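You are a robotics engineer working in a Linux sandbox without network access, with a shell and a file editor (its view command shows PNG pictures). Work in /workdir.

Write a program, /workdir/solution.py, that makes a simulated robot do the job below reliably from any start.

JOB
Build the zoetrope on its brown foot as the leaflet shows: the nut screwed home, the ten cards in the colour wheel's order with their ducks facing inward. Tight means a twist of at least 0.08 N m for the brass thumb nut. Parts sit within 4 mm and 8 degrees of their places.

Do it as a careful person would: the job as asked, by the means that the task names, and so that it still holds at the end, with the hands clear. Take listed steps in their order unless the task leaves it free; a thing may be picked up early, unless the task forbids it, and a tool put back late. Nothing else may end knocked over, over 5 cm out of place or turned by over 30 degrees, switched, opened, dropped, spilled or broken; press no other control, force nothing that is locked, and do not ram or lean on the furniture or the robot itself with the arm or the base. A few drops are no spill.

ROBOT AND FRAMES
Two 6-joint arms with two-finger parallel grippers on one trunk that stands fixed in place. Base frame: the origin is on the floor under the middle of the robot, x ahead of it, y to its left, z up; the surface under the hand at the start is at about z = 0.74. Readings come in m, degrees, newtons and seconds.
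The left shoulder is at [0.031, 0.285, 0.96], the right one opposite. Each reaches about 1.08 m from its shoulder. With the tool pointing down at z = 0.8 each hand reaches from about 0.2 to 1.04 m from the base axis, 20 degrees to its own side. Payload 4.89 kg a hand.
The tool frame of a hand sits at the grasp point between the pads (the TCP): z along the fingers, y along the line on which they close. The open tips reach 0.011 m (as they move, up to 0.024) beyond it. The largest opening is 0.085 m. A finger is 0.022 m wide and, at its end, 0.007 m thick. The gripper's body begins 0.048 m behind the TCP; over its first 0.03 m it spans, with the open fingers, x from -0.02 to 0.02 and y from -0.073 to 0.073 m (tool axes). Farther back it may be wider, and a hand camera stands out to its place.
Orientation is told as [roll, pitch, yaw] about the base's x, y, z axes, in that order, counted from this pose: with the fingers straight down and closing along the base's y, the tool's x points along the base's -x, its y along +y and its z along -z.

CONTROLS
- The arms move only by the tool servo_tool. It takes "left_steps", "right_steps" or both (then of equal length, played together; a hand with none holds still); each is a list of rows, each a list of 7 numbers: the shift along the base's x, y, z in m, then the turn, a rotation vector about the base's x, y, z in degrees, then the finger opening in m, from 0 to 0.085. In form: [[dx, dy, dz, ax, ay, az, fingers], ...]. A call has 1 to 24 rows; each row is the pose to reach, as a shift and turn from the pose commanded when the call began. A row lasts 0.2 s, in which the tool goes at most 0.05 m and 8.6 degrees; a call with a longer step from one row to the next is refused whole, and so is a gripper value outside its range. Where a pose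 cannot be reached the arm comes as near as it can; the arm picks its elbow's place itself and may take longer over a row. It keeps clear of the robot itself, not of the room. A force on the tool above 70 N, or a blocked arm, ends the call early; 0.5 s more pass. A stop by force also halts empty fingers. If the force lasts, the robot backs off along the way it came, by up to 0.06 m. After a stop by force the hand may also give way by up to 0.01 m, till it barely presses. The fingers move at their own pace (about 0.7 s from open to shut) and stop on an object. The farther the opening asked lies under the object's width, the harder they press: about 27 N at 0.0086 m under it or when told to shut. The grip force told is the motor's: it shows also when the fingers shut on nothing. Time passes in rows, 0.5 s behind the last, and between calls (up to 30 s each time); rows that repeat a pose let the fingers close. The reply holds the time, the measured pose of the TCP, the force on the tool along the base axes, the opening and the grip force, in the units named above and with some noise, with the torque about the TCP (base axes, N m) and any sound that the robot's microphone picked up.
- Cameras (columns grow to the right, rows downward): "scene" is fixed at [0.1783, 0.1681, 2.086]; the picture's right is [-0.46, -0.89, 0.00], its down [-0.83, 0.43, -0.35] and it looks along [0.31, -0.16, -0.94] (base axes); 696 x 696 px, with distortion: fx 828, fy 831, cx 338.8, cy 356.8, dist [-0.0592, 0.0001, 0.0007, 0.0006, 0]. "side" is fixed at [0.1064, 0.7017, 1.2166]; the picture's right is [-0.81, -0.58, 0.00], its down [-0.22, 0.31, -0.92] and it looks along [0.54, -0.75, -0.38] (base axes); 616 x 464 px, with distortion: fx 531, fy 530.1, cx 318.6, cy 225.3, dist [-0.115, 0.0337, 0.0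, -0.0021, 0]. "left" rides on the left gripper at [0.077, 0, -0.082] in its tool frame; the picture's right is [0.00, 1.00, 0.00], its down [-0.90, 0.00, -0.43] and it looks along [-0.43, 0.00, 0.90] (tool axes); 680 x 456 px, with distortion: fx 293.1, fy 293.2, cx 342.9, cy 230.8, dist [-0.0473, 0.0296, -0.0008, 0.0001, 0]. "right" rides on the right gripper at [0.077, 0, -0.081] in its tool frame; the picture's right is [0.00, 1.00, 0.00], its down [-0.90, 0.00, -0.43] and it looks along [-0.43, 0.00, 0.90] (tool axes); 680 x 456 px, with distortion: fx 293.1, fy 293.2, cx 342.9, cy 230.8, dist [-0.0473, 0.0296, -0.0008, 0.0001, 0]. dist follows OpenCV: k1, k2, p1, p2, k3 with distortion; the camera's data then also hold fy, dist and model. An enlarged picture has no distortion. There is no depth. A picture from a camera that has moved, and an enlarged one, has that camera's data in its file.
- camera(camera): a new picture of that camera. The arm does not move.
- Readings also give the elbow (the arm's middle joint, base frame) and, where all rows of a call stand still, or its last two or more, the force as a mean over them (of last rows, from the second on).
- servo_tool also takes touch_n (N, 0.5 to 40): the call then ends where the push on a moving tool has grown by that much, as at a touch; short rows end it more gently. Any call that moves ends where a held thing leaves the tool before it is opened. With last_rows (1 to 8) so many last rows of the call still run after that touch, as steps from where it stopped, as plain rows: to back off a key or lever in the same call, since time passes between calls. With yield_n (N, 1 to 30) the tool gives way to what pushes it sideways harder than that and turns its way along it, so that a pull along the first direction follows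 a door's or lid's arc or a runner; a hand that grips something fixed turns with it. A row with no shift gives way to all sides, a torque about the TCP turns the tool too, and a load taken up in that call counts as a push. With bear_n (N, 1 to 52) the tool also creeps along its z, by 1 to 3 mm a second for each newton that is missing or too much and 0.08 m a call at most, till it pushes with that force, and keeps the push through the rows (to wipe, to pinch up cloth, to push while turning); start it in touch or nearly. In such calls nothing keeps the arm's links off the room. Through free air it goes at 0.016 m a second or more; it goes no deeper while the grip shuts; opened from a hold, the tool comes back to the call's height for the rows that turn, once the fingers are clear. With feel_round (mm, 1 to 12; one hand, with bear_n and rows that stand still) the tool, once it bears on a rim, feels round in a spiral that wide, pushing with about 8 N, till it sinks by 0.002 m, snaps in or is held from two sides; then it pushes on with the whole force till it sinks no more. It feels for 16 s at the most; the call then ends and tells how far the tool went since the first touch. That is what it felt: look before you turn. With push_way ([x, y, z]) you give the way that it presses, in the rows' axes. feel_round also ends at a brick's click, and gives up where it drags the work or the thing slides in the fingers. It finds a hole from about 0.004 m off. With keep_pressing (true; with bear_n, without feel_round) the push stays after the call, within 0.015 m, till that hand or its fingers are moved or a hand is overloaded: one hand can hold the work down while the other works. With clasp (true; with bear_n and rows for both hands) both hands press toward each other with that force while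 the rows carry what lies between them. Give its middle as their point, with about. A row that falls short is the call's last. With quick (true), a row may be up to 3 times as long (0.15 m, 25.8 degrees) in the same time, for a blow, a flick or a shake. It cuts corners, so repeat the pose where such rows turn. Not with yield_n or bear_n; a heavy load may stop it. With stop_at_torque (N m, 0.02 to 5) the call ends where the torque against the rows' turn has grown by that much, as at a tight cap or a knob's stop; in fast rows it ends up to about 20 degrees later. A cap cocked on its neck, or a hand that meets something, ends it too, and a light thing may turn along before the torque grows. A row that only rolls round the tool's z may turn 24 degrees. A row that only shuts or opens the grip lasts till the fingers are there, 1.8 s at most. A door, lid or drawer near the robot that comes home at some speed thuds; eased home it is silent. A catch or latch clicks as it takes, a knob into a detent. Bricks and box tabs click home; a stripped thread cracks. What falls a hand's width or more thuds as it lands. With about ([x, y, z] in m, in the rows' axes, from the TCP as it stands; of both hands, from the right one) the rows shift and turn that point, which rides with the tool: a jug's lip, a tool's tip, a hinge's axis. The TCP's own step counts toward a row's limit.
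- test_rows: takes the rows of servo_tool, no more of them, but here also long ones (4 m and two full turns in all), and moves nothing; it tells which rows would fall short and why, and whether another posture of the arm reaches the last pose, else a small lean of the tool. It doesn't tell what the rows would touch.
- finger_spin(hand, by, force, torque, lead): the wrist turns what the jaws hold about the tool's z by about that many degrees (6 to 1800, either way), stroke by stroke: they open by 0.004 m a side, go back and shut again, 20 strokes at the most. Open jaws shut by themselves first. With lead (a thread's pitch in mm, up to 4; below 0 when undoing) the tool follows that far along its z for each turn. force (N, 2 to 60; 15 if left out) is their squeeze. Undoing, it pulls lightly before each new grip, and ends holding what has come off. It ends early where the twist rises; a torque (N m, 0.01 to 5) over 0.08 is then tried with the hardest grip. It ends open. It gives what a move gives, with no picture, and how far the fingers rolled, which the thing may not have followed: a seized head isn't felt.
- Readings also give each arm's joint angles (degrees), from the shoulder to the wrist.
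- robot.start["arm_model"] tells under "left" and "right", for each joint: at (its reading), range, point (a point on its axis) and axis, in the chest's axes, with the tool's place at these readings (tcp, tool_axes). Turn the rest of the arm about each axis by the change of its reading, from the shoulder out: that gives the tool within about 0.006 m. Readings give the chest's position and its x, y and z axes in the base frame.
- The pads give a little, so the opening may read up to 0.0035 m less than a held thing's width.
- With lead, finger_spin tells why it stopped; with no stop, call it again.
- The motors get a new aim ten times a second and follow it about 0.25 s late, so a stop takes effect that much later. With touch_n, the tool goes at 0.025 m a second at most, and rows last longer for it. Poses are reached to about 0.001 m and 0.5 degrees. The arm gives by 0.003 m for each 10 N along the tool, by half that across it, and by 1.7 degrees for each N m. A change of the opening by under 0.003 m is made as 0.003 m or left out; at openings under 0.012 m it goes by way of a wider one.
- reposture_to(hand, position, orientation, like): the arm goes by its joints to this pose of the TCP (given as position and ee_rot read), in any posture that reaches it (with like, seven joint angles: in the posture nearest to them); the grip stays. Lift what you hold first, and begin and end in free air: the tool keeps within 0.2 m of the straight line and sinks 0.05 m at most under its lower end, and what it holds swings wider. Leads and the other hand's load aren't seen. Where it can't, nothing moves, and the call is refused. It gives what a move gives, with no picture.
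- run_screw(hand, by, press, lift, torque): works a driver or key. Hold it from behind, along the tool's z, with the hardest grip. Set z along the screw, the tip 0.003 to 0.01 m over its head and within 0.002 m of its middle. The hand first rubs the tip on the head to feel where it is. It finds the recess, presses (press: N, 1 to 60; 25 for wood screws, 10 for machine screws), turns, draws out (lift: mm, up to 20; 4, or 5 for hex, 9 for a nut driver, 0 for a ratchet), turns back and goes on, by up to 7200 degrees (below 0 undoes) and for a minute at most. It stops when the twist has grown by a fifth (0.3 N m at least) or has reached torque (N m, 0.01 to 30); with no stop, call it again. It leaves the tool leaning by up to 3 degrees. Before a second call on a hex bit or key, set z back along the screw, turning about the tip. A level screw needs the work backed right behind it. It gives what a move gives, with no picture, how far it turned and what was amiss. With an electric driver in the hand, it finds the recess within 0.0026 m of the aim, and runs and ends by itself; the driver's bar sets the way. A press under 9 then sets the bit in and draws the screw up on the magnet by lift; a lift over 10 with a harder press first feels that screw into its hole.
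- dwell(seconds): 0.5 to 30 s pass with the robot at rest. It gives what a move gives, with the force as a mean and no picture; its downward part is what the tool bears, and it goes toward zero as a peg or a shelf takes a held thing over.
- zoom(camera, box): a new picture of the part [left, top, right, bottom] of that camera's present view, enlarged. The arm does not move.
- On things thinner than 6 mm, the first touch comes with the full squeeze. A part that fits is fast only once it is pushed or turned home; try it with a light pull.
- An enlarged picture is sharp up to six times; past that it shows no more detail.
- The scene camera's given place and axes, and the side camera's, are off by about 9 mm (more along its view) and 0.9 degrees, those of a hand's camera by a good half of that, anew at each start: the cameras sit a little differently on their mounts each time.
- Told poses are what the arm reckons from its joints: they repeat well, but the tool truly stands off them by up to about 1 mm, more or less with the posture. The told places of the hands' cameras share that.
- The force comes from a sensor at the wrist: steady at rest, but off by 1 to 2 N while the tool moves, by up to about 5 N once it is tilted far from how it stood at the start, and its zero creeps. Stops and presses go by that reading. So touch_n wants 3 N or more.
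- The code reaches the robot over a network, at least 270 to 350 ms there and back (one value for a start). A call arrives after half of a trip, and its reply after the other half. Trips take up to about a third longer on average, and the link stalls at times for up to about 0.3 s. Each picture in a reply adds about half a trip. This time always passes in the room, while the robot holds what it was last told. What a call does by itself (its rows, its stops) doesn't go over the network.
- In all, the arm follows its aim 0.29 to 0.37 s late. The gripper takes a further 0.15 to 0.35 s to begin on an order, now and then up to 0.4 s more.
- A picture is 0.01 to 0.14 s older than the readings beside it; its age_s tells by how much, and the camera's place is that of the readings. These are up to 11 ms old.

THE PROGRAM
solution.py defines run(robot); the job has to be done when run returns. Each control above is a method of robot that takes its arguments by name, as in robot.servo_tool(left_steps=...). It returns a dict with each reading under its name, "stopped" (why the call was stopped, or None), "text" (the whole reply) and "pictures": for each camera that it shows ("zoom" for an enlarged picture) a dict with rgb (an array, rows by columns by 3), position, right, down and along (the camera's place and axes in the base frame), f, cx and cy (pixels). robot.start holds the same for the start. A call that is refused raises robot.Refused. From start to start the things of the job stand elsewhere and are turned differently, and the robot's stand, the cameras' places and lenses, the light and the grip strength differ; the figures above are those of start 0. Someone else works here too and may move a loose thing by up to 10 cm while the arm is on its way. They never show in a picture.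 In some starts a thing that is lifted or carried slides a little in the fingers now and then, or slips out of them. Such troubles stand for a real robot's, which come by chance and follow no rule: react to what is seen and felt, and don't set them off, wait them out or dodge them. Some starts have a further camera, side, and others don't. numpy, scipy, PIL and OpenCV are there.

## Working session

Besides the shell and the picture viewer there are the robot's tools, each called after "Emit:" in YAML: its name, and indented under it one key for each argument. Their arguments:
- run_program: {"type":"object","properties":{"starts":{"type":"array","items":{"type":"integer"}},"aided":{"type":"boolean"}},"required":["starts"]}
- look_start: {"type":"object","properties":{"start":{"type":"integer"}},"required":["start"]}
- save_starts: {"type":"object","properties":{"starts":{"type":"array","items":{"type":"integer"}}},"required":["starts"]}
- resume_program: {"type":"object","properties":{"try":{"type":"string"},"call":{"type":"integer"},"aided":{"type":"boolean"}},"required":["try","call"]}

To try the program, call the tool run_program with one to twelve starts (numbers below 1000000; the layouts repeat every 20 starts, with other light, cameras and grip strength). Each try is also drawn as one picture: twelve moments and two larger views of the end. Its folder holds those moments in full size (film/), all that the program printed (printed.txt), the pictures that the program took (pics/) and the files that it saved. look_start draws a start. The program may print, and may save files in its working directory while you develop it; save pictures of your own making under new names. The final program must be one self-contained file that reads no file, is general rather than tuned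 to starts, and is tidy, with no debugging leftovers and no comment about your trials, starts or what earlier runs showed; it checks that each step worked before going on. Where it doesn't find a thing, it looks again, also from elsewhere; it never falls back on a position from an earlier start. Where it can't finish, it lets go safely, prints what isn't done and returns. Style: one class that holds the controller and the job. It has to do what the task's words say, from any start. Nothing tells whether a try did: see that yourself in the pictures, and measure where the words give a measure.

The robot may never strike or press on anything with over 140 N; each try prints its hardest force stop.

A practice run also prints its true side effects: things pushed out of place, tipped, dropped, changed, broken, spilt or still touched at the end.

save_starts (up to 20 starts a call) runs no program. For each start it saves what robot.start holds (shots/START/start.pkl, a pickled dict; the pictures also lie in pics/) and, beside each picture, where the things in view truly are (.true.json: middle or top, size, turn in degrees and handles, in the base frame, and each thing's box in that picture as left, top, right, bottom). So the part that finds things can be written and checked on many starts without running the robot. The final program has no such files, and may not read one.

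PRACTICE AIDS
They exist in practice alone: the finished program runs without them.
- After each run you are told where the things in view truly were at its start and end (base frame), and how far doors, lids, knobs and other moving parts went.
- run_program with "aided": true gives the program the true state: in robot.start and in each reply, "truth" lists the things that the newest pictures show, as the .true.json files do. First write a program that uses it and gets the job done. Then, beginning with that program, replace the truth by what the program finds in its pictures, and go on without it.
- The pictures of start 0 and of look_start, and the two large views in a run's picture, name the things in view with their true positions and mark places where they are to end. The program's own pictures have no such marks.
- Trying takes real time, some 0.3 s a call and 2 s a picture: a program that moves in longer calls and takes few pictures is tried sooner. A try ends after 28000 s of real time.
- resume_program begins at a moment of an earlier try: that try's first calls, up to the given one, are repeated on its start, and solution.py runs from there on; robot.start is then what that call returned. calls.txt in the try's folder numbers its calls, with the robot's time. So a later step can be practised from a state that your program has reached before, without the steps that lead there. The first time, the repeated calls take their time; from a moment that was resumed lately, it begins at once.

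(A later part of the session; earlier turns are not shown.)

```bash
cd /workdir/dev && cat src/c_job.py
```

```text
    # ------------------------------------------------------------ finding things

    def sweep(self):
        """Fresh views of the whole board and the table round it."""
        self.survey = []
        for hand in HANDS:
            self.opening[hand] = WIDE
            for x, y in ((0.09, 0.22), (0.06, 0.04), (-0.1, 0.08), (-0.1, 0.3)):
                self.travel(hand, self.within_reach(hand, tool_pose([x, y * SIDE[hand], 0.23])))
                self.survey.append(self.look(hand))
        self.take_stock()

    def take_stock(self):
        """Notes where the loose parts seem to lie, so as to keep clear of them."""
        self.likely = {name: candidates(self.survey, name, "disc" in self.done)
                       for name in (*PARTS, "band") if name not in self.done}
        self.loose = {name: pose(points[0]) for name, points in self.likely.items() if points}

    def fit_part(self, hand, view, name, point):
        if name == "band":
            return fit_band([view], pose(point), [0.01, 0.01, 0.008, 8, 8, 1e-3])
        if name == "disc":
            near = self.close_up(hand, view, point, 0.1)
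            return best_of([fit_disc(near, pose(point + up * UP), [0.015, 0.015, 0.008, 8, 8, 20])
                            for up in (0, 0.013)])
        near, shifts = self.close_up(hand, view, point, 0.03), spread(0.004, 0.001)
        guesses = [pose(point), pose(point + PARTS[name].height * UP, turn(roll=180))][:1 + (name == "nut")]
        return best_of([fit_ring(near, name, guess, [0.003, 0.003, 0.0002, 0.1, 0.1, 1e-3],
                                 raster(shifts, shifts, 0, 0, 0, 0)) for guess in guesses])

    def measure(self, hand, name, near):
        """The pose of a part that the hand's camera sees lying upright at a place or in its neighbourhood, or None."""
        view = self.look(hand)
        fits = [self.fit_part(hand, view, name, near)]
        if fits[0][2] < 0.7:
            fits += [self.fit_part(hand, view, name, point)
                     for point in candidates([view], name, "disc" in self.done, near, (0.2, 0.2))[:2]]
        place, _, share = best_of(fits)
        self.say(hand, 'measure', name, (place[:3, 3] * 1000).round(1), 'tilt %.1f share %.2f' % (tilt_of(place), share), np.round([f[2] for f in fits], 2))  #DBG
        return place if share > (0.62 if name in RINGS else 0.42) and tilt_of(place) < 20 else None

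    def circle_round(self, point, half, phase, height=0.25):
        """Close-ups of a place from five sides."""
        hand, views = "left" if point[1] > 0.1 else "right", []
        self.opening[hand] = WIDE
        middle = np.clip(-self.posture(hand, tool_pose(point))[1], -15, 15) + phase
        yaws = middle + np.array([-130, -65, 0, 65, 130])
        for yaw in yaws if tool_angles(self.tool(hand))[0] < middle else yaws[::-1]:
            camera = np.minimum(point * [1, 1, 0] - 0.17 * heading(yaw) + height * UP, [0.2, 1, 1])
            self.travel(hand, self.within_reach(hand, self.viewpoint(hand, camera, yaw)), height - 0.09, settle=2)
            views.append(self.close_up(hand, self.look(hand), point, half))
        return views

    def search_part(self, name, near, phase=12):
        """The pose of a part that lies anyhow near a place, by views from all sides; or None."""
        close, height, likely = (0.05, 0.25, []) if name in RINGS else (0.11, 0.28, [])
        for half, turned in ((0.14, phase), (close, -phase)):
            place, _, share = search_round(self.circle_round(near, half, turned, height), name, near, likely)
            likely = [place]
            near = apply(place, shape_of(name).mean(0))
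            self.say("right", 'search', name, (near * 1000).round(1), 'tilt %.1f share %.2f' % (tilt_of(place), share))  #DBG
        if name not in ("disc", "nut") and tilt_of(place) > 90:
            place = upside_down(name, place)
        return place if share > (0.24 if name == "band" else 0.38) else None

    def find(self, name):
        """A part's pose, and whether it shows from above. Looks where it was last, then surveys the board afresh."""
        points = [self.last_place * [1, 1, self.last_place[2] < 0.02]]
        for count, phase in ((0, 12), (3, -20), (8, 0)):
            if count:
                self.sweep()
                points = [*self.likely[name][:count], self.last_place]
            for point in points:
                hand = "left" if point[1] > 0 else "right"
                self.opening[hand] = WIDE
                over = tool_pose([point[0] + 0.02, point[1], 0.16 if name in RINGS else 0.18])
                self.travel(hand, self.within_reach(hand, over))
                place = self.measure(hand, name, point)
                if place is not None:
                    return place, True
            for point in points:
                place = self.search_part(name, point, phase)
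                if place is not None:
                    return place, False
        raise RuntimeError(f"the {name} was not found")

    def look_down_axis(self, hand, height, pitch=0.0):
        """A view from straight over the spindle."""
        def strain(tool):
            return (abs(tool_angles(tool)[0] - now) + 1e4 * max(0, 0.02 - self.spare_reach(hand, tool))
                    + 1e3 * (self.twist(hand, tool) > 160))

        now = tool_angles(self.tool(hand))[0]
        self.opening[hand] = WIDE
        self.travel(hand, min((self.viewpoint(hand, self.axis + height * UP, yaw, 0, pitch)
                               for yaw in range(-150, 151, 15)), key=strain), settle=2)
        return self.look(hand)

    def view_spindle(self, hand):
        """Measures where the spindle stands; returns the view down it and a close-up."""
        view = self.look_down_axis(hand, 0.235)
        near = self.close_up(hand, view, self.axis + TIP * UP, 0.022)
        rim, shifts = circle(TIP_RADIUS, 0, 36), spread(0.003, 0.0002)
        start = best_guess(near, rim, pose(self.axis + TIP * UP) @ raster(shifts, shifts, 0, 0, 0, 0), 0.0003)
        tip, _, share = fit_outline([near], rim, start, [0.001, 0.001, 1e-5, 0.01, 0.01, 0.01], (0.0004, 0.0003),
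                                    edge_finder(least=0.02))
        self.say(hand, 'spindle', (tip[:3, 3] * 1000).round(2), 'share %.2f' % share)  #DBG
        if share > 0.35:
            self.axis = tip[:3, 3] * [1, 1, 0]
        return view, near

    def watch_from(self, hand):
        """A view down on the drum from a hand's own side."""
        self.opening[hand] = WIDE
        camera = self.axis + [-0.02, 0.2 * SIDE[hand], 0.33]
        self.travel(hand, self.within_reach(hand, self.viewpoint(hand, camera, 0, -20 * SIDE[hand], 0)),
                    settle=3, apart=0.15)
        return self.look(hand)

    # ------------------------------------------------------------ picking things up

    def other_cards(self):
        """The poses of the middles of the cards that stand in the rack and in the drum."""
        drum = [standing_card(self.axis, way) for way in self.standing]
        return [place @ CARD_MIDDLE for place in (*self.rack.values(), *drum)]

    def obstacles(self, skip=None):
        """Points on everything that stands on or beside the board."""
        def wall(points, top, bottom=-0.017):
            return np.vstack([points * [1, 1, 0] + z * UP for z in np.arange(top, bottom, -0.007)])

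        def post(place, radius, *heights):
            return wall(circle(radius, 0, int(radius * 900) + 6)[:, :3] + place, *heights)

        def fence(corners, top):
            return wall(np.vstack([segment(a, b, 0.006)[:, :3] for a, b in zip(corners, corners[1:])]), top)

        (x0, y0), (x1, y1) = RACK_CORNERS
        card = np.array([[-0.02, 0, 0], [0.02, 0, 0]])
        points = [fence([(x0, y0, 0), (x0, y1, 0), (x1, y1, 0), (x1, y0, 0), (x0, y0, 0)], RACK_TOP - 0.004),
                  fence([(-0.2, 0.445, 0), (0.2, 0.445, 0)], 0.08), post(self.axis, 0.004, TIP),
                  post(self.axis, FOOT_RADIUS, FOOT_TOP), post(self.axis, 0.066, 0.01)]
        points += [post(np.r_[peg, 0], 0.003, 0.008) for peg in PEGS]
        points += [fence(apply(middle, card), middle[2, 3] + CARD_HEIGHT / 2) for middle in self.other_cards()]
        points += [segment((0.19 + 0.577 * z, -0.21, z), (0.19 + 0.577 * z, 0.21, z), 0.01)[:, :3]
                   for z in np.arange(0, 0.24, 0.012)]
        if "disc" in self.done:
            points += [post(self.axis, radius, DRUM + RIM, DRUM) for radius in (0.057, 0.068, DISC_RADIUS)]
            points.append(post(self.axis, PARTS["disc"].radius, TIP))
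        for name, place in self.loose.items():
            if name in ("band", "disc") and name not in (*self.done, skip):
                points += [post(place[:3, 3], radius, BAND_HEIGHT + 0.012) for radius in (0.03, DISC_RADIUS)]
            if name in PARTS and name not in (*self.done, skip):
                points.append(post(place[:3, 3], PARTS[name].radius, place[2, 3] + PARTS[name].height))
        return np.vstack(points)

    def clearance(self, hand, tool, opening, points):
        """The least distance from the gripper and its camera to these points and to the board; below 0 in a clash."""
        camera = self.mount[hand][:3, 3]
        boxes = np.array(finger_boxes(opening) + [[(-0.042, -0.05, -0.28), (0.042, 0.05, -0.075)],
                                                  [camera - (0.04, 0.025, 0.03), camera + (0.022, 0.025, 0.016)]])
        corners = apply(tool, np.vstack([box_corners(box) for box in boxes[4:]]))
        local = apply(inverse(tool), points)[:, None]
        outside = np.maximum(boxes[:, 0] - local, local - boxes[:, 1])
        gaps = np.linalg.norm(np.maximum(outside, 0), axis=-1) + np.minimum(outside.max(-1), 0)
        return min(gaps.min(), (corners[:, 2] - terrain(corners, False)).min())

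    def plan_grip(self, name, options, hands=HANDS, best=None):
        """Of tool poses with their costs, the one with the most room and reach to spare; else the best so far."""
        if not options:
            return best
        points = nearest(self.obstacles(name), options[0][0][:3, 3], 4000)
        for hand, (tool, cost) in product(hands, options):
            hover = tool @ pose([0, 0, -0.06])
            spare, twist = min(self.spare_reach(hand, tool), self.spare_reach(hand, hover)), self.twist(hand, tool)
            cost += 0.003 * twist + 10 * max(0, 0.05 - spare) - 3 * SIDE[hand] * tool[1, 3]
            cost += 2 * sum(np.abs((tool - old) * [1, 1, 1, 10]).max() < 0.2 for old in self.failed)
            if spare < 0.01 or twist > 150 or abs(tool_angles(tool)[0]) > 165 or best and cost > best.cost:
                continue
            room = self.clearance(hand, tool, opening_for(name), points)
            sight = np.linspace(apply(tool, [0, 0, 0.012]), apply(hover, self.mount[hand][:3, 3]), 16)
            cost += 300 * max(0, 0.012 - room) + 3000 * max(0, 0.002 - room)
            cost += 100 * max(0, 0.016 - np.linalg.norm(points[:, None] - sight, axis=-1).min()) * (name in self.loose)
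            if not best or cost < best.cost:
                best = SimpleNamespace(name=name, hand=hand, tool=tool, cost=cost, room=room)
        if best and best.name == name: print('plan', name, len(options), best and (best.hand, tool_angles(best.tool).round(), 'cost %.2f clear %.1f spare %.0f' % (best.cost, 1000 * best.room, 1000 * self.spare_reach(best.hand, best.tool))))  #DBG
        return best

    def grip(self, hand, name, place, tool):
        """Feels its way down to the tool pose and shuts the fingers; False, and backs off, if that takes nothing."""
        if not self.move(hand, tool, step=0.005, touch_n=5) and self.tool(hand)[2, 3] > tool[2, 3] + 0.0006:
            self.move(hand, tool, touch_n=5)
        if np.linalg.norm((self.tool(hand) - tool)[:3, 3]) < (0.006 if squeeze_for(name) else 0.003):
            self.set_fingers(hand, squeeze_for(name))
            self.say(hand, 'gripped', name)  #DBG
            if self.holds(hand, name):
                self.held[hand], self.load[hand] = inverse(self.tool(hand)) @ place, name
                return True
            self.set_fingers(hand, opening_for(name))
        self.failed.append(tool)
        self.move(hand, tool @ pose([0, 0, -0.06]))
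        return False

    def pick(self, name, caught=None):
        """Takes a loose part, or one that is caught at a known place; returns the hand that holds it, or None."""
        place, plain = self.find(name) if caught is None else (caught, False)
        for _ in range(4):
            self.last_place = place[:3, 3]
            plan = self.plan_grip(name, grips(name, place))
            under = "disc" in self.done and under_drum(apply(place, shape_of(name)) - self.axis)
            if name in RINGS and caught is None and (plan is None or plan.room < 0.001 or tilt_of(place) > 12 or under):
                plan = self.plan_grip(name, slanted_grips(name, place))
                if plan is not None and self.lift_out(plan, place):
                    self.lay_down(plan.hand)
                return None
            if plan is None:
                raise RuntimeError(f"the {name} lies out of reach")
            hand, tool = plan.hand, plan.tool
            self.opening[hand] = opening_for(name)
            hover = shifted(tool, 0.06 * UP) if plain else tool @ pose([0, 0, -0.06])
            self.travel(hand, hover, max(0.16 if plain else 0.2, hover[2, 3]), settle=2)
            seen = self.measure(hand, name, place[:3, 3]) if plain else place
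            if seen is None:
                place, plain = self.search_part(name, place[:3, 3]), False
                if place is None:
                    return None
                continue
            shift, place = (seen - place)[:3, 3], seen
            if np.linalg.norm(shift) < 0.004:
                return self.take(hand, name, place, shifted(tool, shift * [1, 1, 0.5]))
        return None

    def take(self, hand, name, place, tool):
        """Grips a round part and lifts it, over everything if it hangs askew; returns the hand, or None."""
        if not self.grip(hand, name, place, tool):
            return None
        self.held[hand] = between_pads(name, self.held[hand])
        self.move(hand, shifted(self.tool(hand), 0.025 * UP), step=0.008, settle=0)
        if tilt_of(place) > 15 and self.loaded(hand):
            lowest = apply(self.carried(hand), shape_of(name))[:, 2].min()
            lift = max(0, (CARD_TOPS if name == "band" else TIP) + 0.015 - lowest)
            self.move(hand, self.within_reach(hand, shifted(self.tool(hand), lift * UP)), step=0.02)
        return hand

    def way_out(self, hand):
        """The shortest free shift of the hand that lifts what it holds and takes that out from under the drum."""
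        tool, points = self.tool(hand), self.obstacles(self.load[hand])
        shape = apply(self.carried(hand), shape_of(self.load[hand]))
        points = cKDTree(nearest(points, tool[:3, 3], 2000))

        def trouble(shift):
< truncated lines 253-575 >
..._on, place if share > 0.4 else guess)[0]
        self.say("right", 'card', (six_of(inverse(guess) @ place) * [1e3, 1e3, 1e3, 57.3, 57.3, 57.3]).round(1), 'share %.2f' % share)  #DBG
        self.held["right"] = inverse(self.tool("right")) @ place

    def insert_card(self, watch, way):
        """Puts the right hand's card into the slot at this bearing; returns that slot, or None if the card is lost."""
        hand, guess = "right", pose(self.axis + DRUM * UP, turn(way))
        outside = shifted(slot_pose(guess, way), 0.028 * UP + 0.02 * heading(way))
        for attempt in range(6):
            if not self.move(hand, self.tool(hand) @ pose([0, 0, -0.016]), step=0.005, settle=0):
                tool = outside @ inverse(self.held[hand])
                self.travel(hand, tool, tool[2, 3] + 0.028, settle=2, apart=0.15)
            if not self.holds(hand, "card"):
                return None
            near = self.close_up(hand, self.look(hand), self.axis + (DRUM + RIM) * UP, 0.095)
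            drum = fit_disc(near, guess, [0.0015, 0.0015, 0.0005, 0.8, 0.8, 20])[0]
            self.say(hand, 'drum', (drum[:3, 3] * 1000).round(1), 'yaw %.1f tilt %.1f' % (wrap(bearing(drum[:3, 0]) - way, 36), tilt_of(drum)))  #DBG
            slot = slot_pose(drum, way)
            self.measure_card(watch, near)
            aim = slot @ pose([0, (0, 0, 0.0008, -0.0008, 0.0016, -0.0016)[attempt], 0.012])
            if self.bring(hand, self.held[hand], aim, 0.008, touch_n=4):
                self.move(hand, self.carried(hand) @ pose([0, 0, -0.0135]) @ inverse(self.held[hand]),
                          step=0.0015, touch_n=4)
            self.say(hand, 'in slot', ((inverse(slot) @ self.carried(hand))[:3, 3] * 1000).round(1))  #DBG
            if not self.holds(hand, "card"):
                return None
            if np.linalg.norm((self.carried(hand) - slot)[:3, 3]) < 0.0025:
                return slot
        raise RuntimeError("a card would not go into its slot")

    def set_card(self, colour, watch, way, last):
        """Puts the held card in and turns the next slot to the station; True if it is then seen to stand there."""
        slot = self.insert_card(watch, way)
        if slot is None:
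            self.set_fingers("right", opening_for("card"))
            return False
        stopped = not last and self.swing("right", STATION + 36 - bearing(slot[:3, 3] - self.axis))
        place = self.carried("right")
        self.leave_card("right")
        seen = card_colour(self.close_up("left", watch, place[:3, 3], 0.06), place, (0.013, 0.015, 0.017))
        print('   seen', colour, seen, None if seen is None else colour_miss(seen, colour, 0.8).round(2))  #DBG
        return not stopped and seen is not None and colour_miss(seen, colour, 0.8) < 0.3

    def set_cards(self):
        """Puts in, in the wheel's order, every card that the drum lacks."""
        for _ in range(12):
            self.read_drum("right")
            rest = [colour for colour in self.order if colour not in self.done]
            if not rest:
                return
            way, watch = self.present_slot("right", rest[0]), None
            for colour in takewhile(rest.__contains__, self.order[self.order.index(rest[0]):]):
                if colour not in self.rack or not self.take_card(colour):
                    self.recover_card(colour)
                    self.view_spindle("left")
                    self.read_drum("left")
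                    way, watch = self.present_slot("left", colour), None
                watch = watch or self.watch_from("left")
                if not self.set_card(colour, watch, way, colour == rest[-1]):
                    self.say("right", 'ANOMALY', colour)  #DBG
                    self.last_seen[colour] = self.last_place
                    break
                self.done.append(colour)
                self.last_seen.pop(colour, None)
                way = STATION
        raise RuntimeError("the cards could not all be put in")

    def straighten_cards(self, hand):
        """Leans inward every card that leans out, where it would catch the band."""
        for _ in range(4):
            self.read_drum(hand)
            ways = [way for way, lean in self.standing.items() if lean > 1.2]
            for way in ways:
                self.reseat_card(hand, way)
            if not ways:
                return

    # ------------------------------------------------------------ a card that has fallen

    def find_card(self, colour, near):
        """The pose of the middle of a card that has fallen near a place, and whether its way round is sure."""
        slots = [pose([x, y, RACK_FLOOR], turn(90)) @ CARD_MIDDLE for x, ys in RACK_ROWS.items() for y in ys]
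        for wide, phase in ((0.14, 12), (0.18, -20), (0.24, 0)):
            middle, views = pose(near * [1, 1, 0]), []
            for half, turned, enough in ((wide, phase, 0.8), (0.07, -phase, 0.42)):
                views += self.circle_round(middle[:3, 3], half, turned)
                middle, share = search_card(views[-5:], colour, middle[:3, 3], [middle, *slots], self.other_cards())
                print('   card search', colour, (middle[:3, 3] * 1000).round(1), 'share %.2f' % share)  #DBG
                if share > enough:
                    return right_way_round(views, colour, middle)
        raise RuntimeError(f"the {colour} card fell and was not found")

    def plan_rescue(self, middle, sure):
        """The best hold on a fallen card, and whether it is fit for the drum or for handing over."""
        passable = edge_grips("width", middle, (90, 105, 120, 240, 255, 270), (-0.5, -0.25, 0))
        holds = [("card", ["right"], face_grips(middle, [0], [0], [0], [0]), True), ("width", ["left"], passable, True)]
        holds = holds * sure + [(name, HANDS, edge_grips(name, middle, range(0, 360, 5), spread(1.04, 0.08)), False)
                                for name in ("width", "length")]
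        holds.append(("card", HANDS, face_grips(middle, range(0, 360, 90), (0, 180), (-1, 0, 1), (-20, 0, 20)), False))
        best = None, False
        for name, hands, options, ready in holds:
            options = [(tool, cost + 3 * (not ready)) for tool, cost in options if tilt_of(tool) > STEEPEST]
            plan = self.plan_grip(name, options, hands, best[0])
            best = best if plan is best[0] else (plan, ready)
        return best

    def hand_over(self):
        """Passes the card that the left hand holds by its width to the right hand; True if that then holds it."""
        held = self.held["left"]
        lean = 45 + np.degrees(np.arcsin(held[2, 2])) / 2
        card = pose([-0.07, 0.15, 0.13], turn(-25, lean) @ turn(0 if held[2, 1] < 0 else 180))
        self.make_room("right", pose(self.axis))
        if not self.loaded("left") or self.travel("left", card @ inverse(held), 0.2, settle=2, apart=0):
            return False
        card = self.carried("left")
        self.opening["right"] = 0.026
        self.travel("right", card @ top_grip(-0.03), 0.24, apart=0)
        if not self.loaded("left") or not self.grip("right", "card", card, card @ top_grip()):
            return False
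        self.held["right"] = inverse(top_grip())
        self.set_fingers("left", 0.056)
        self.move("left", self.tool("left") @ pose([0, 0, -0.07]), step=0.02)
        return self.loaded("right")

    def recover_card(self, colour):
        """Gets a fallen card back into the right hand, by way of a free spot and the left hand if need be."""
        self.last_place = self.last_seen.get(colour, self.axis)
        for _ in range(10):
            middle, sure = self.find_card(colour, self.last_place)
            plan, ready = self.plan_rescue(middle, sure)
            if plan is None:
                break
            self.last_place = middle[:3, 3]
            lifted = self.lift_out(plan, middle @ inverse(CARD_MIDDLE))
            if lifted and ready and (plan.hand == "right" or self.hand_over()):
                return
            if self.loaded(plan.hand):
                self.lay_down(plan.hand)
        raise RuntimeError(f"the {colour} card fell and could not be taken up again")

    # ------------------------------------------------------------ band

    def measure_band(self, hand, watch, slack):
        """Finds where the band sits in the fingers, by both hands' cameras."""
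        view = self.look(hand)
        guess = view.tool @ self.held[hand]
        place, _, share = fit_band([view, self.close_up(other_hand(hand), watch, guess[:3, 3], 0.1)], guess, slack)
        self.say(hand, 'band held', (six_of(inverse(guess) @ place) * [1e3, 1e3, 1e3, 57.3, 57.3, 57.3]).round(1), (place[:3, 3] * 1000).round(1), 'tilt %.1f share %.2f' % (tilt_of(place), share))  #DBG
        if share > 0.2:
            self.held[hand] = inverse(view.tool) @ place

    def lower_band(self, hand, watch):
        """Lowers the held band over the cards as far as the fingers can go; True if it is round them all."""
        goal = self.level_goal(hand, self.axis + (CARD_TOPS + 0.022) * UP)
        for _ in range(2):
            tool = goal @ inverse(self.held[hand])
            self.travel(hand, tool, tool[2, 3], settle=2, apart=0.1)
            if not self.holds(hand, "band"):
                return False
            self.measure_band(hand, watch, [0.01, 0.01, 0.01, 8, 8, 1e-3])
        if self.bring(hand, self.held[hand], shifted(goal, -0.019 * UP), touch_n=4):
            tips = apply(self.tool(hand), [[x, 0, tip_reach(0)] for x in (-0.011, 0.011)])
            room = tips[:, 2].min() - CARD_TOPS - 0.0015
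            self.move(hand, shifted(self.tool(hand), -room * UP), step=0.002, touch_n=3)
        if not self.holds(hand, "band"):
            return False
        self.measure_band(hand, watch, [0.003, 0.003, 0.006, 5, 5, 1e-3])
        return apply(self.carried(hand), circle(BAND_INNER, 0)[:, :3])[:, 2].max() < CARD_TOPS - 0.006

    def put_on_band(self, hand, watch):
        """Lets the held band down over the cards, unless it is lost on the way."""
        for _ in range(3):
            if self.lower_band(hand, watch) or not self.holds(hand, "band"):
                self.set_fingers(hand, 0.016)
                self.move(hand, self.rise(hand, 0.19), step=0.02)
                return
            self.move(hand, shifted(self.tool(hand), 0.04 * UP), step=0.01)
            self.make_room(hand, pose(self.axis))
            self.straighten_cards(other_hand(hand))
            watch = self.watch_from(other_hand(hand))
        raise RuntimeError("the band would not go over the cards")

    def band_in_place(self, place):
        seat = self.axis + BAND_SEAT * UP
        return place is not None and np.linalg.norm(place[:3, 3] - seat) < 0.005 and tilt_of(place) < 4

    def band_on_drum(self):
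        """The band's pose if both cameras see it on the drum; else None."""
        views = [self.watch_from(hand) for hand in HANDS]
        views = [self.close_up(hand, view, self.axis + 0.08 * UP, 0.11) for hand, view in zip(HANDS, views)]
        guesses = [pose(self.axis + height * UP) for height in (BAND_SEAT, CARD_TOPS)]
        guesses += [pose(self.axis + 0.09 * UP, lean) for lean in leanings([20])]
        place, _, share = best_of([fit_band(views, guess, [0.006, 0.006, 0.01, 6, 6, 1e-3]) for guess in guesses])
        self.say("right", 'band on drum', (place[:3, 3] * 1000).round(1), 'tilt %.1f share %.2f' % (tilt_of(place), share))  #DBG
        return place if share > 0.2 else None

    def centre_band(self, hand, way):
        """Pushes the band in where it stands out, with one finger; the other finger is then inside the cards."""
        opening = self.opening[hand] = 0.03
        height = BAND_SEAT + BAND_HEIGHT - 0.007 + tip_reach(opening)
        tool = tool_pose(self.axis + (BAND_OUTER - opening / 2) * heading(way) + height * UP, wrap(way + 90, 180))
        outside = shifted(tool, 0.007 * heading(way))
        self.travel(hand, shifted(outside, 0.06 * UP), 0.17, settle=2)
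        self.look(hand)
        if self.bring(hand, np.eye(4), outside, 0.012, 0.0006, touch_n=4):
            self.move(hand, tool, step=0.001, settle=2, touch_n=3)
            self.say(hand, 'pushed', round(way), ((self.tool(hand) - tool)[:3, 3] * 1000).round(1))  #DBG
            self.move(hand, outside, step=0.004)
        self.move(hand, self.rise(hand, 0.17), step=0.015)

    def set_band(self):
        """Puts the band on, again if it is lost or caught on the cards, and centres it."""
        self.straighten_cards("right")
        place, pushes, self.last_place = None, 0, [*self.likely["band"], self.axis][0]
        for _ in range(12):
            if self.band_in_place(place):
                self.centre_band("right", bearing(place[:3, 3] - self.axis))
                place, pushes = self.band_on_drum(), pushes + 1
            else:
                hand, place = self.pick("band", place), None
                if hand is not None:
                    self.put_on_band(hand, self.watch_from(other_hand(hand)))
                    place = self.band_on_drum()
            if not self.band_in_place(place):
                place = self.search_part("band", self.last_place)
            if self.band_in_place(place) and (pushes > 1 or np.linalg.norm((place[:3, 3] - self.axis)[:2]) < 0.0015):
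                return
        raise RuntimeError("the band could not be put on")

    # ------------------------------------------------------------ the whole job

    def build(self):
        self.set_up()
        self.read_rack()
        self.travel("right", self.within_reach("right", tool_pose([0.09, -0.2, 0.23])))
        self.survey.append(self.look("right"))
        self.take_stock()
        self.view_spindle("right")
        for name in PARTS:
            hand = self.mount_part(name)
            self.done.append(name)
        self.screw_nut(hand)
        self.done.append("tightening")
        self.read_wheel()
        self.set_cards()
        self.set_band()
        self.done.append("band")
        self.set_cards()

    def clear_hands(self):
        """Sets down whatever is still held and takes both hands away from the work."""
        for hand in self.board:
            if self.loaded(hand):
                self.lay_down(hand)
            elif not self.opening[hand]:
                self.set_fingers(hand, self.width(hand) + 0.012)
        for hand in self.board:
            self.park(hand)

    def run(self):
        for stage in (self.build, self.clear_hands):
            try:
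                stage()
            except (RuntimeError, ValueError, cv2.error, self.robot.Refused) as trouble:
                print("Stopped:", trouble)
        missing = [step + " card" * (step in COLOURS) for step in (*PARTS, "tightening", *COLOURS, "band")
                   if step not in self.done]
        print("Not done: " + ", ".join(missing) if missing else "The zoetrope is built.")


def run(robot):
    Zoetrope(robot).run()
```

```bash
cd /workdir/dev && sed -n 250,580p src/c_job.py
```

```text
        points = cKDTree(nearest(points, tool[:3, 3], 2000))

        def trouble(shift):
            gaps = np.array([(points.query(shape + share * shift)[0].min(),
                              self.clearance(hand, shifted(tool, share * shift), self.width(hand), points.data))
                             for share in (0.25, 0.5, 0.75, 1)])
            return (np.hypot(*shift[:2]) + 0.2 * ("disc" in self.done and under_drum(shape + shift - self.axis))
                    + 0.1 * (terrain(shape + shift, False) < 0).mean() + 5 * np.maximum(0, 0.008 - gaps).sum())

        return min((length * heading(way) + height * UP for length in np.arange(0, 0.1, 0.015)
                    for way in range(0, 360, 20 if length else 360) for height in (0.022, 0.008)), key=trouble)

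    def lift_out(self, plan, place):
        """Takes a fallen thing as planned and lifts it clear; True if the hand then holds it."""
        hand = plan.hand
        self.opening[hand] = opening_for(plan.name)
        self.travel(hand, plan.tool @ pose([0, 0, -0.07]), 0.17, settle=2)
        self.look(hand)
        if self.grip(hand, plan.name, place, plan.tool):
            shift = self.way_out(hand)
            self.say(hand, 'lift', (shift * 1000).round())  #DBG
            self.move(hand, shifted(self.tool(hand), shift), step=0.005, touch_n=5)
            self.failed += [plan.tool] * (not self.loaded(hand))
        return self.loaded(hand)

    def bring(self, hand, held, goal, drop=0.006, tolerance=0.0004, **options):
        """Brings a pose that rides with the tool down to a goal in steps, each correcting what the last one missed."""
        for rest in (drop, drop / 2, 0, 0, 0):
            target = shifted(goal, rest * UP)
            here = self.tool(hand)
            miss = (target - here @ held)[:3, 3]
            if rest == 0 and np.hypot(*miss[:2]) < tolerance and abs(miss[2]) < 0.001:
                break
            wanted = target @ inverse(held)
            if np.linalg.norm(six_of(inverse(here) @ wanted)[3:]) < np.radians(0.7):
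                wanted = shifted(here, miss)
            if self.move(hand, wanted, settle=2, **options):
                return False
        self.say(hand, 'brought', ((self.tool(hand) @ held - goal)[:3, 3] * 1000).round(2))  #DBG
        return True

    def level_goal(self, hand, position):
        """A level pose there for a held round part, turned so that the arm is at ease."""
        def strain(goal):
            tool = goal @ inverse(self.held[hand])
            return 0.002 * self.twist(hand, tool) - 10 * min(self.spare_reach(hand, tool), 0.05)

        return min((pose(position, turn(yaw)) for yaw in range(0, 360, 5)), key=strain)

    def free_spot(self, name):
        """A clear place for a thing on the mat that both hands reach."""
        spots = plane_points(np.array([-0.02, 0.1, 0]), (0.1, 0.16), 0.02).reshape(-1, 3)
        room = np.linalg.norm((spots[:, None] - self.obstacles(name))[..., :2], axis=-1).min(1)
        reach = [min(self.spare_reach(hand, tool_pose(spot + 0.1 * UP)) for hand in HANDS) for spot in spots]
        return spots[(np.minimum(room, 0.11) + 2 * np.minimum(reach, 0.02)).argmax()]

    def lay_down(self, hand):
        """Sets what a hand holds on a free spot, as flat as the arm can."""
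        name, held = self.load[hand], self.held[hand]
        spot, shape, options = self.free_spot(name), apply(held, shape_of(name)), []
        for lean, yaw in product(leanings([15, 30, 38, 45]), range(0, 360, 15)):
            tool = pose(rotation=lean @ turn(yaw) @ DOWN)
            points = apply(tool, shape)
            underside = np.r_[points.mean(0)[:2], points[:, 2].min()]
            options.append((shifted(tool, spot - underside), 0.2 * askew(name, tool @ held)))
        plan = self.plan_grip(name, options, [hand])
        if plan is None:
            raise RuntimeError("there is no free spot within reach")
        if not self.travel(hand, shifted(plan.tool, 0.02 * UP), 0.21, settle=2):
            self.move(hand, shifted(plan.tool, -0.001 * UP), step=0.003, touch_n=4)
        self.say(hand, 'laid down', (spot * 1000).round())  #DBG
        self.set_fingers(hand, min(self.width(hand) + 0.016, WIDE))
        self.move(hand, self.tool(hand) @ pose([0, 0, -0.06]), step=0.012)

    # ------------------------------------------------------------ parts on the spindle

    def measure_held(self, hand, name):
        """Finds where a ring or the disc sits in the fingers now."""
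        view = self.look(hand)
        guess = view.tool @ self.held[hand]
        if name == "disc":
            place, _, share = best_of([fit_disc(view, shifted(guess, -down * UP), [0.005, 0.005, 0.005, 5, 5, 20])
                                       for down in (0, 0.012)])
        else:
            near, shifts = self.close_up(hand, view, apply(guess, PARTS[name].height * UP), 0.03), spread(0.01, 0.001)
            place, _, share = fit_ring(near, name, guess, [0.005, 0.0004, 0.005, 0.5, 10, 1e-3],
                                       raster(shifts, 0, shifts, 0, spread(20, 5), 0))
        self.say(hand, 'held', name, (six_of(inverse(guess) @ place) * [1e3, 1e3, 1e3, 57.3, 57.3, 57.3]).round(1), 'share %.2f' % share)  #DBG
        if share > 0.3:
            self.held[hand] = inverse(view.tool) @ place

    def put_on_spindle(self, hand, name):
        """Lowers a held part down the spindle and lets go of it there, unless it is lost on the way."""
        def underside():
            return self.carried(hand)[2, 3]

        def go_to(height, step, **options):
            self.move(hand, shifted(self.tool(hand), (height - underside()) * UP), step=step, **options)

        lowest = THREAD_START if name == "nut" else PARTS[name].seat
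        passed = THREAD_START + 0.0025 if name == "nut" else SHOULDER - 0.004
        for _ in range(4):
            tool = self.level_goal(hand, self.axis + (TIP + 0.02) * UP) @ inverse(self.held[hand])
            self.travel(hand, tool, tool[2, 3], settle=2)
            if not self.holds(hand, name):
                break
            self.measure_held(hand, name)
            goal = pose(self.axis + (TIP + 0.002) * UP, turn(bearing(self.carried(hand)[:3, 0])))
            if self.bring(hand, self.held[hand], goal, touch_n=4):
                go_to(max(lowest - 0.001, SHOULDER - 0.007), 0.0015, touch_n=4)
                if underside() > passed and self.holds(hand, name):
                    self.play(hand, [self.tool(hand)] * 3, bear_n=5, feel_round=2, push_way=[0, 0, -1])
                    self.say(hand, 'felt %.1f' % (underside() * 1000))  #DBG
            if not self.holds(hand, name):
                break
            if underside() < passed:
                palm = apply(self.tool(hand), [0, 0, -0.044])[2]
                go_to(max(lowest + 0.0005, underside() + TIP - palm), 0.004, touch_n=4)
                self.say(hand, 'lowered %.1f' % (underside() * 1000))  #DBG
                break
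            go_to(TIP + 0.02, 0.01)
        else:
            self.lay_down(hand)
        self.set_fingers(hand, opening_for(name))
        self.move(hand, self.rise(hand, TIP + 0.04), step=0.02, settle=0)

    def height_on_spindle(self, hand, name):
        """How high a part's underside is on the spindle, or None if it is not on it."""
        part = PARTS[name]
        view, near = self.view_spindle(hand)
        guess = pose(self.axis + part.seat * UP)
        if name == "disc":
            place, _, share = fit_disc(view, disc_on_axis(view, self.axis), [0.002, 0.002, 0.006, 1, 1, 20])
        else:
            rim, heights = circle(part.radius, part.wall[1]), np.arange(-0.002, TIP + 0.002 - part.seat, 0.001)
            start = best_guess(near, rim, guess @ raster(0, 0, heights, 0, 0, 0), 0.0006)
            place, _, share = fit_outline([near], rim, start, [0.001, 0.001, 0.004, 0.1, 0.1, 1e-3], (0.001, 0.0008),
                                          edge_finder())
            face = project(near, apply(place, circle(0.7 * part.radius, part.height)[:, :3]))
            share *= likeness(sample(near.rgb, face[None], 0.0), name).mean() > 0.25
        self.say(hand, 'on spindle', name, (place[:3, 3] * 1000).round(1), 'tilt %.1f share %.2f' % (tilt_of(place), share))  #DBG
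        return place[2, 3] if share > (0.6 if name in ("bead", "washer") else 0.3) else None

    def mount_part(self, name):
        """Puts a part on the spindle, again if it is lost or caught; returns the hand that did it."""
        caught, self.last_place = None, [*self.likely[name], self.axis][0]
        for _ in range(16):
            hand, caught = self.pick(name, caught), None
            if hand is None:
                continue
            self.put_on_spindle(hand, name)
            height = self.height_on_spindle(hand, name)
            if height is not None and height < (THREAD_START if name == "nut" else PARTS[name].seat) + 0.0035:
                return hand
            caught = None if height is None else pose(self.axis + height * UP)
        raise RuntimeError(f"the {name} could not be mounted")

    def roll(self, hand, degrees, **options):
        """Turns the tool about its own axis."""
        here, count = self.tool(hand), int(abs(degrees) / (12 if options else 22)) + 1
        path = [here @ pose(rotation=turn(angle)) for angle in np.linspace(0, degrees, count + 1)[1:]]
        return self.play(hand, path, **options)

    def tighten(self, hand, zero):
        """Turns the gripped nut on in small steps, bearing down so that the foot stays; True once it is tight."""
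        twists = [0.0] * 3
        while len(twists) < 40 and (len(twists) < 14 or np.mean(twists[-6:]) > 0.03):
            self.play(hand, [self.tool(hand) @ pose(rotation=turn(1.7))] * 3, bear_n=8)
            twists.append(self.state[hand + "_ft_torque"][2] - zero)
            if np.mean(twists[-3:]) > NUT_TORQUE or twists[-1] > 1.6 * NUT_TORQUE:
                self.say(hand, 'tight', np.round(twists[3:], 2))  #DBG
                return True
        self.say(hand, 'not tight', np.round(twists[3:], 2))  #DBG
        return False

    def screw_nut(self, hand):
        """Turns the nut down stroke by stroke until it resists, then tightens it."""
        first = np.clip(-self.posture(hand, tool_pose(self.axis))[1], -35, 35) + STROKE / 2
        grip = tool_pose(self.axis + (THREAD_START + 0.002 + tip_reach(0)) * UP, first)
        self.opening[hand] = 0.036
        self.travel(hand, shifted(grip, 0.02 * UP), grip[2, 3] + 0.02, settle=2)
        self.look(hand)
        resists = tight = False
        for stroke in range(24):
            self.bring(hand, np.eye(4), grip, 0.0 if stroke else 0.006, 0.0007)
            zero = self.state[hand + "_ft_torque"][2]
            self.set_fingers(hand, 0.0)
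            gripped = self.holds(hand, "nut")
            if gripped and resists:
                tight, resists = self.tighten(hand, zero), False
            elif gripped:
                resists = self.roll(hand, STROKE, bear_n=5, stop_at_torque=0.06)
            self.set_fingers(hand, 0.036)
            if tight or not gripped:
                break
            self.roll(hand, tool_angles(self.tool(hand))[0] - first)
        self.move(hand, self.rise(hand, TIP + 0.045), step=0.02, settle=0)
        height = self.height_on_spindle(hand, "nut")
        if not tight or height is None or height > PARTS["nut"].seat + 0.0035:
            raise RuntimeError("the nut could not be screwed home")

    # ------------------------------------------------------------ cards

    def read_rack(self):
        """Notes which card stands where in the rack."""
        for back in (0.1, 0.085, 0.115):
            places, colours = [], []
            self.opening["right"] = WIDE
            for x, ys in RACK_ROWS.items():
                camera = np.array([x - back, RACK_CORNERS[:, 1].mean(), 0.26])
                self.travel("right", self.within_reach("right", self.viewpoint("right", camera)))
                view = self.look("right")
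                places += [pose([x, y, RACK_FLOOR], turn(90)) for y in ys]
                colours += [card_colour(view, place, (0.066, 0.068, 0.07)) for place in places[len(colours):]]
            if all(colour is not None for colour in colours):
                names, worst = name_colours(colours, 0)
                print('rack', names, round(worst, 2))  #DBG
                if worst < 0.45:
                    self.rack = dict(zip(names, places))
                    return
        raise RuntimeError("the cards were not all found in the rack")

    def read_wheel(self):
        """Notes the colours of the wheel, clockwise, once most views of it agree."""
        for phase in (0, 25, -25):
            readings = [name_colours(wheel_tones(view), 1) for view in self.circle_round(WHEEL, 0.06, phase)]
            names, worst = min(readings, key=lambda reading: reading[1])
            print('wheel', names, [(other == names, round(float(miss), 2)) for other, miss in readings])  #DBG
            if worst < 0.25 and sum(other == names for other, _ in readings) > 2:
                self.order = names
                return
        raise RuntimeError("the colour wheel could not be read")

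    def name_slots(self, view, ways):
        """Of these bearings of slots, the one for the first colour: by the colours of the cards that stand."""
        seen = {way: card_colour(view, standing_card(self.axis, way, lean), (0.013, 0.015, 0.017))
                for way, lean in self.standing.items()}

        def miss(first):
            named = [(self.order[(first - way) // 36 % 10], tone) for way, tone in seen.items()]
            return sum((colour in self.rack) + 0.1 * (colour not in self.done)
                       + (0 if tone is None else colour_miss(tone, colour, 0.8)) for colour, tone in named)

        print('   slot misses', np.sort([miss(way) for way in ways])[:3].round(2))  #DBG
        return min(ways, key=miss)

    def read_drum(self, hand):
        """Looks down into the drum and notes each colour's slot and the cards that stand in them.

        Unless the picture shows as many cards as were put in, the fingers feel for those that it leaves in doubt.
        """
        near = self.close_up(hand, self.look_down_axis(hand, 0.31, 12), self.axis + 0.09 * UP, 0.09)
        slots = cards_in_drum(near, self.axis)
        ways = [way for way, (sign, _) in slots.items() if sign > 0]
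        if len(ways) != sum(colour in self.done for colour in COLOURS):
            ways = [way for way, (sign, _) in slots.items() if sign > 0.3 or sign > -0.1 and self.reseat_card(hand, way)]
        self.standing = {way: slots[way][1] for way in ways}
        if ways:
            first = self.name_slots(near, slots)
        else:
            drum = fit_disc(near, pose(self.axis + DRUM * UP, turn(min(slots))), [0.0015, 0.0015, 0.0005, 0.8, 0.8, 20])
            first = bearing(drum[0][:3, 0])
        self.slots = {colour: (first - 36 * k) % 360 for k, colour in enumerate(self.order)}
        self.done = [step for step in self.done if step not in COLOURS]
        self.done += [colour for colour, way in self.slots.items() if way in ways and colour not in self.rack]
        self.say(hand, 'standing', {c: (w, float(self.standing[w])) for c, w in self.slots.items() if w in ways})  #DBG

    def swing(self, hand, degrees):
        """Turns the drum by the card that the hand holds in it."""
        here, pivot = self.tool(hand), pose(self.axis)
        shares = (1 - np.cos(np.linspace(0, np.pi, max(11, int(abs(degrees) / 3)))[1:])) / 2
        return self.play(hand, [pivot @ pose(rotation=turn(degrees * share)) @ inverse(pivot) @ here
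                                for share in (*shares, 1)])

    def leave_card(self, hand, opening=0.013):
        self.set_fingers(hand, opening)
        self.move(hand, self.tool(hand) @ pose([0, 0, -CARD_PINCH - 0.012]), step=0.012, settle=0)

    def reseat_card(self, hand, way, swing=0.0):
        """Pinches a card in the drum, which leans it inward, and may turn the drum by it; False if none is there."""
        tools = [standing_card(self.axis, way, SEATED_LEAN) @ top_grip(0.016, yaw) for yaw in (0, 180)]
        tool = min(tools, key=lambda option: abs(tool_angles(option)[0] + swing / 2))
        self.opening[hand] = 0.024
        self.travel(hand, tool @ pose([0, 0, -0.03]), 0.17, settle=2)
        self.look(hand)
        there = not self.bring(hand, np.eye(4), tool, 0.008, 0.0006, touch_n=4)
        if not there:
            self.set_fingers(hand, 0.0)
            there = self.holds(hand, "card")
            self.say(hand, 'pinched', round(way))  #DBG
            if swing and there:
                self.move(hand, self.tool(hand) @ pose([0, 0, 0.009]), step=0.0015, touch_n=4)
                self.swing(hand, swing)
        self.leave_card(hand, 0.016)
        return there

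    def present_slot(self, hand, colour):
        """Turns the drum until a card's slot is near the station; returns that slot's bearing."""
        for _ in range(6):
            off = wrap(STATION - self.slots[colour], 360 if self.standing else 36)
            if abs(off) <= 18:
                return STATION - off
            handle = min(self.standing, key=lambda way: (way - self.slots[colour] - 1) % 360)
            self.reseat_card(hand, handle, np.clip(off, -90, 90))
            self.read_drum(hand)
        raise RuntimeError("the drum could not be turned")

    def take_card(self, colour):
        """Grips a card in the rack with the right hand."""
        place = self.rack.pop(colour)
        tool, self.last_seen[colour] = place @ top_grip(), place[:3, 3]
        self.opening["right"] = opening_for("card")
        self.travel("right", shifted(tool, 0.04 * UP), 0.155, settle=2, apart=0.15)
        self.look("right")
        if not self.grip("right", "card", place, tool):
            return False
        self.held["right"] = pose([0, 0, self.tool("right")[2, 3] - RACK_FLOOR], DOWN)
        return True

    def measure_card(self, watch, edge_on):
        """Finds where the card sits in the right hand's fingers, by a view of its face and one of its edge."""
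        guess = self.carried("right")
        near = self.close_up("left", watch, apply(guess, 0.025 * UP), 0.06)
        motions = raster(spread(0.008, 0.001), 0, np.arange(-0.028, 0.01, 0.001), 0, spread(12, 2), 0)
        place, _, share = fit_card(near, guess, motions, [0.005, 0.0002, 0.02, 0.2, 8, 0.2])
        place = fit_card_edge(edge_on, place if share > 0.4 else guess)[0]
        self.say("right", 'card', (six_of(inverse(guess) @ place) * [1e3, 1e3, 1e3, 57.3, 57.3, 57.3]).round(1), 'share %.2f' % share)  #DBG
        self.held["right"] = inverse(self.tool("right")) @ place

    def insert_card(self, watch, way):
        """Puts the right hand's card into the slot at this bearing; returns that slot, or None if the card is lost."""
```

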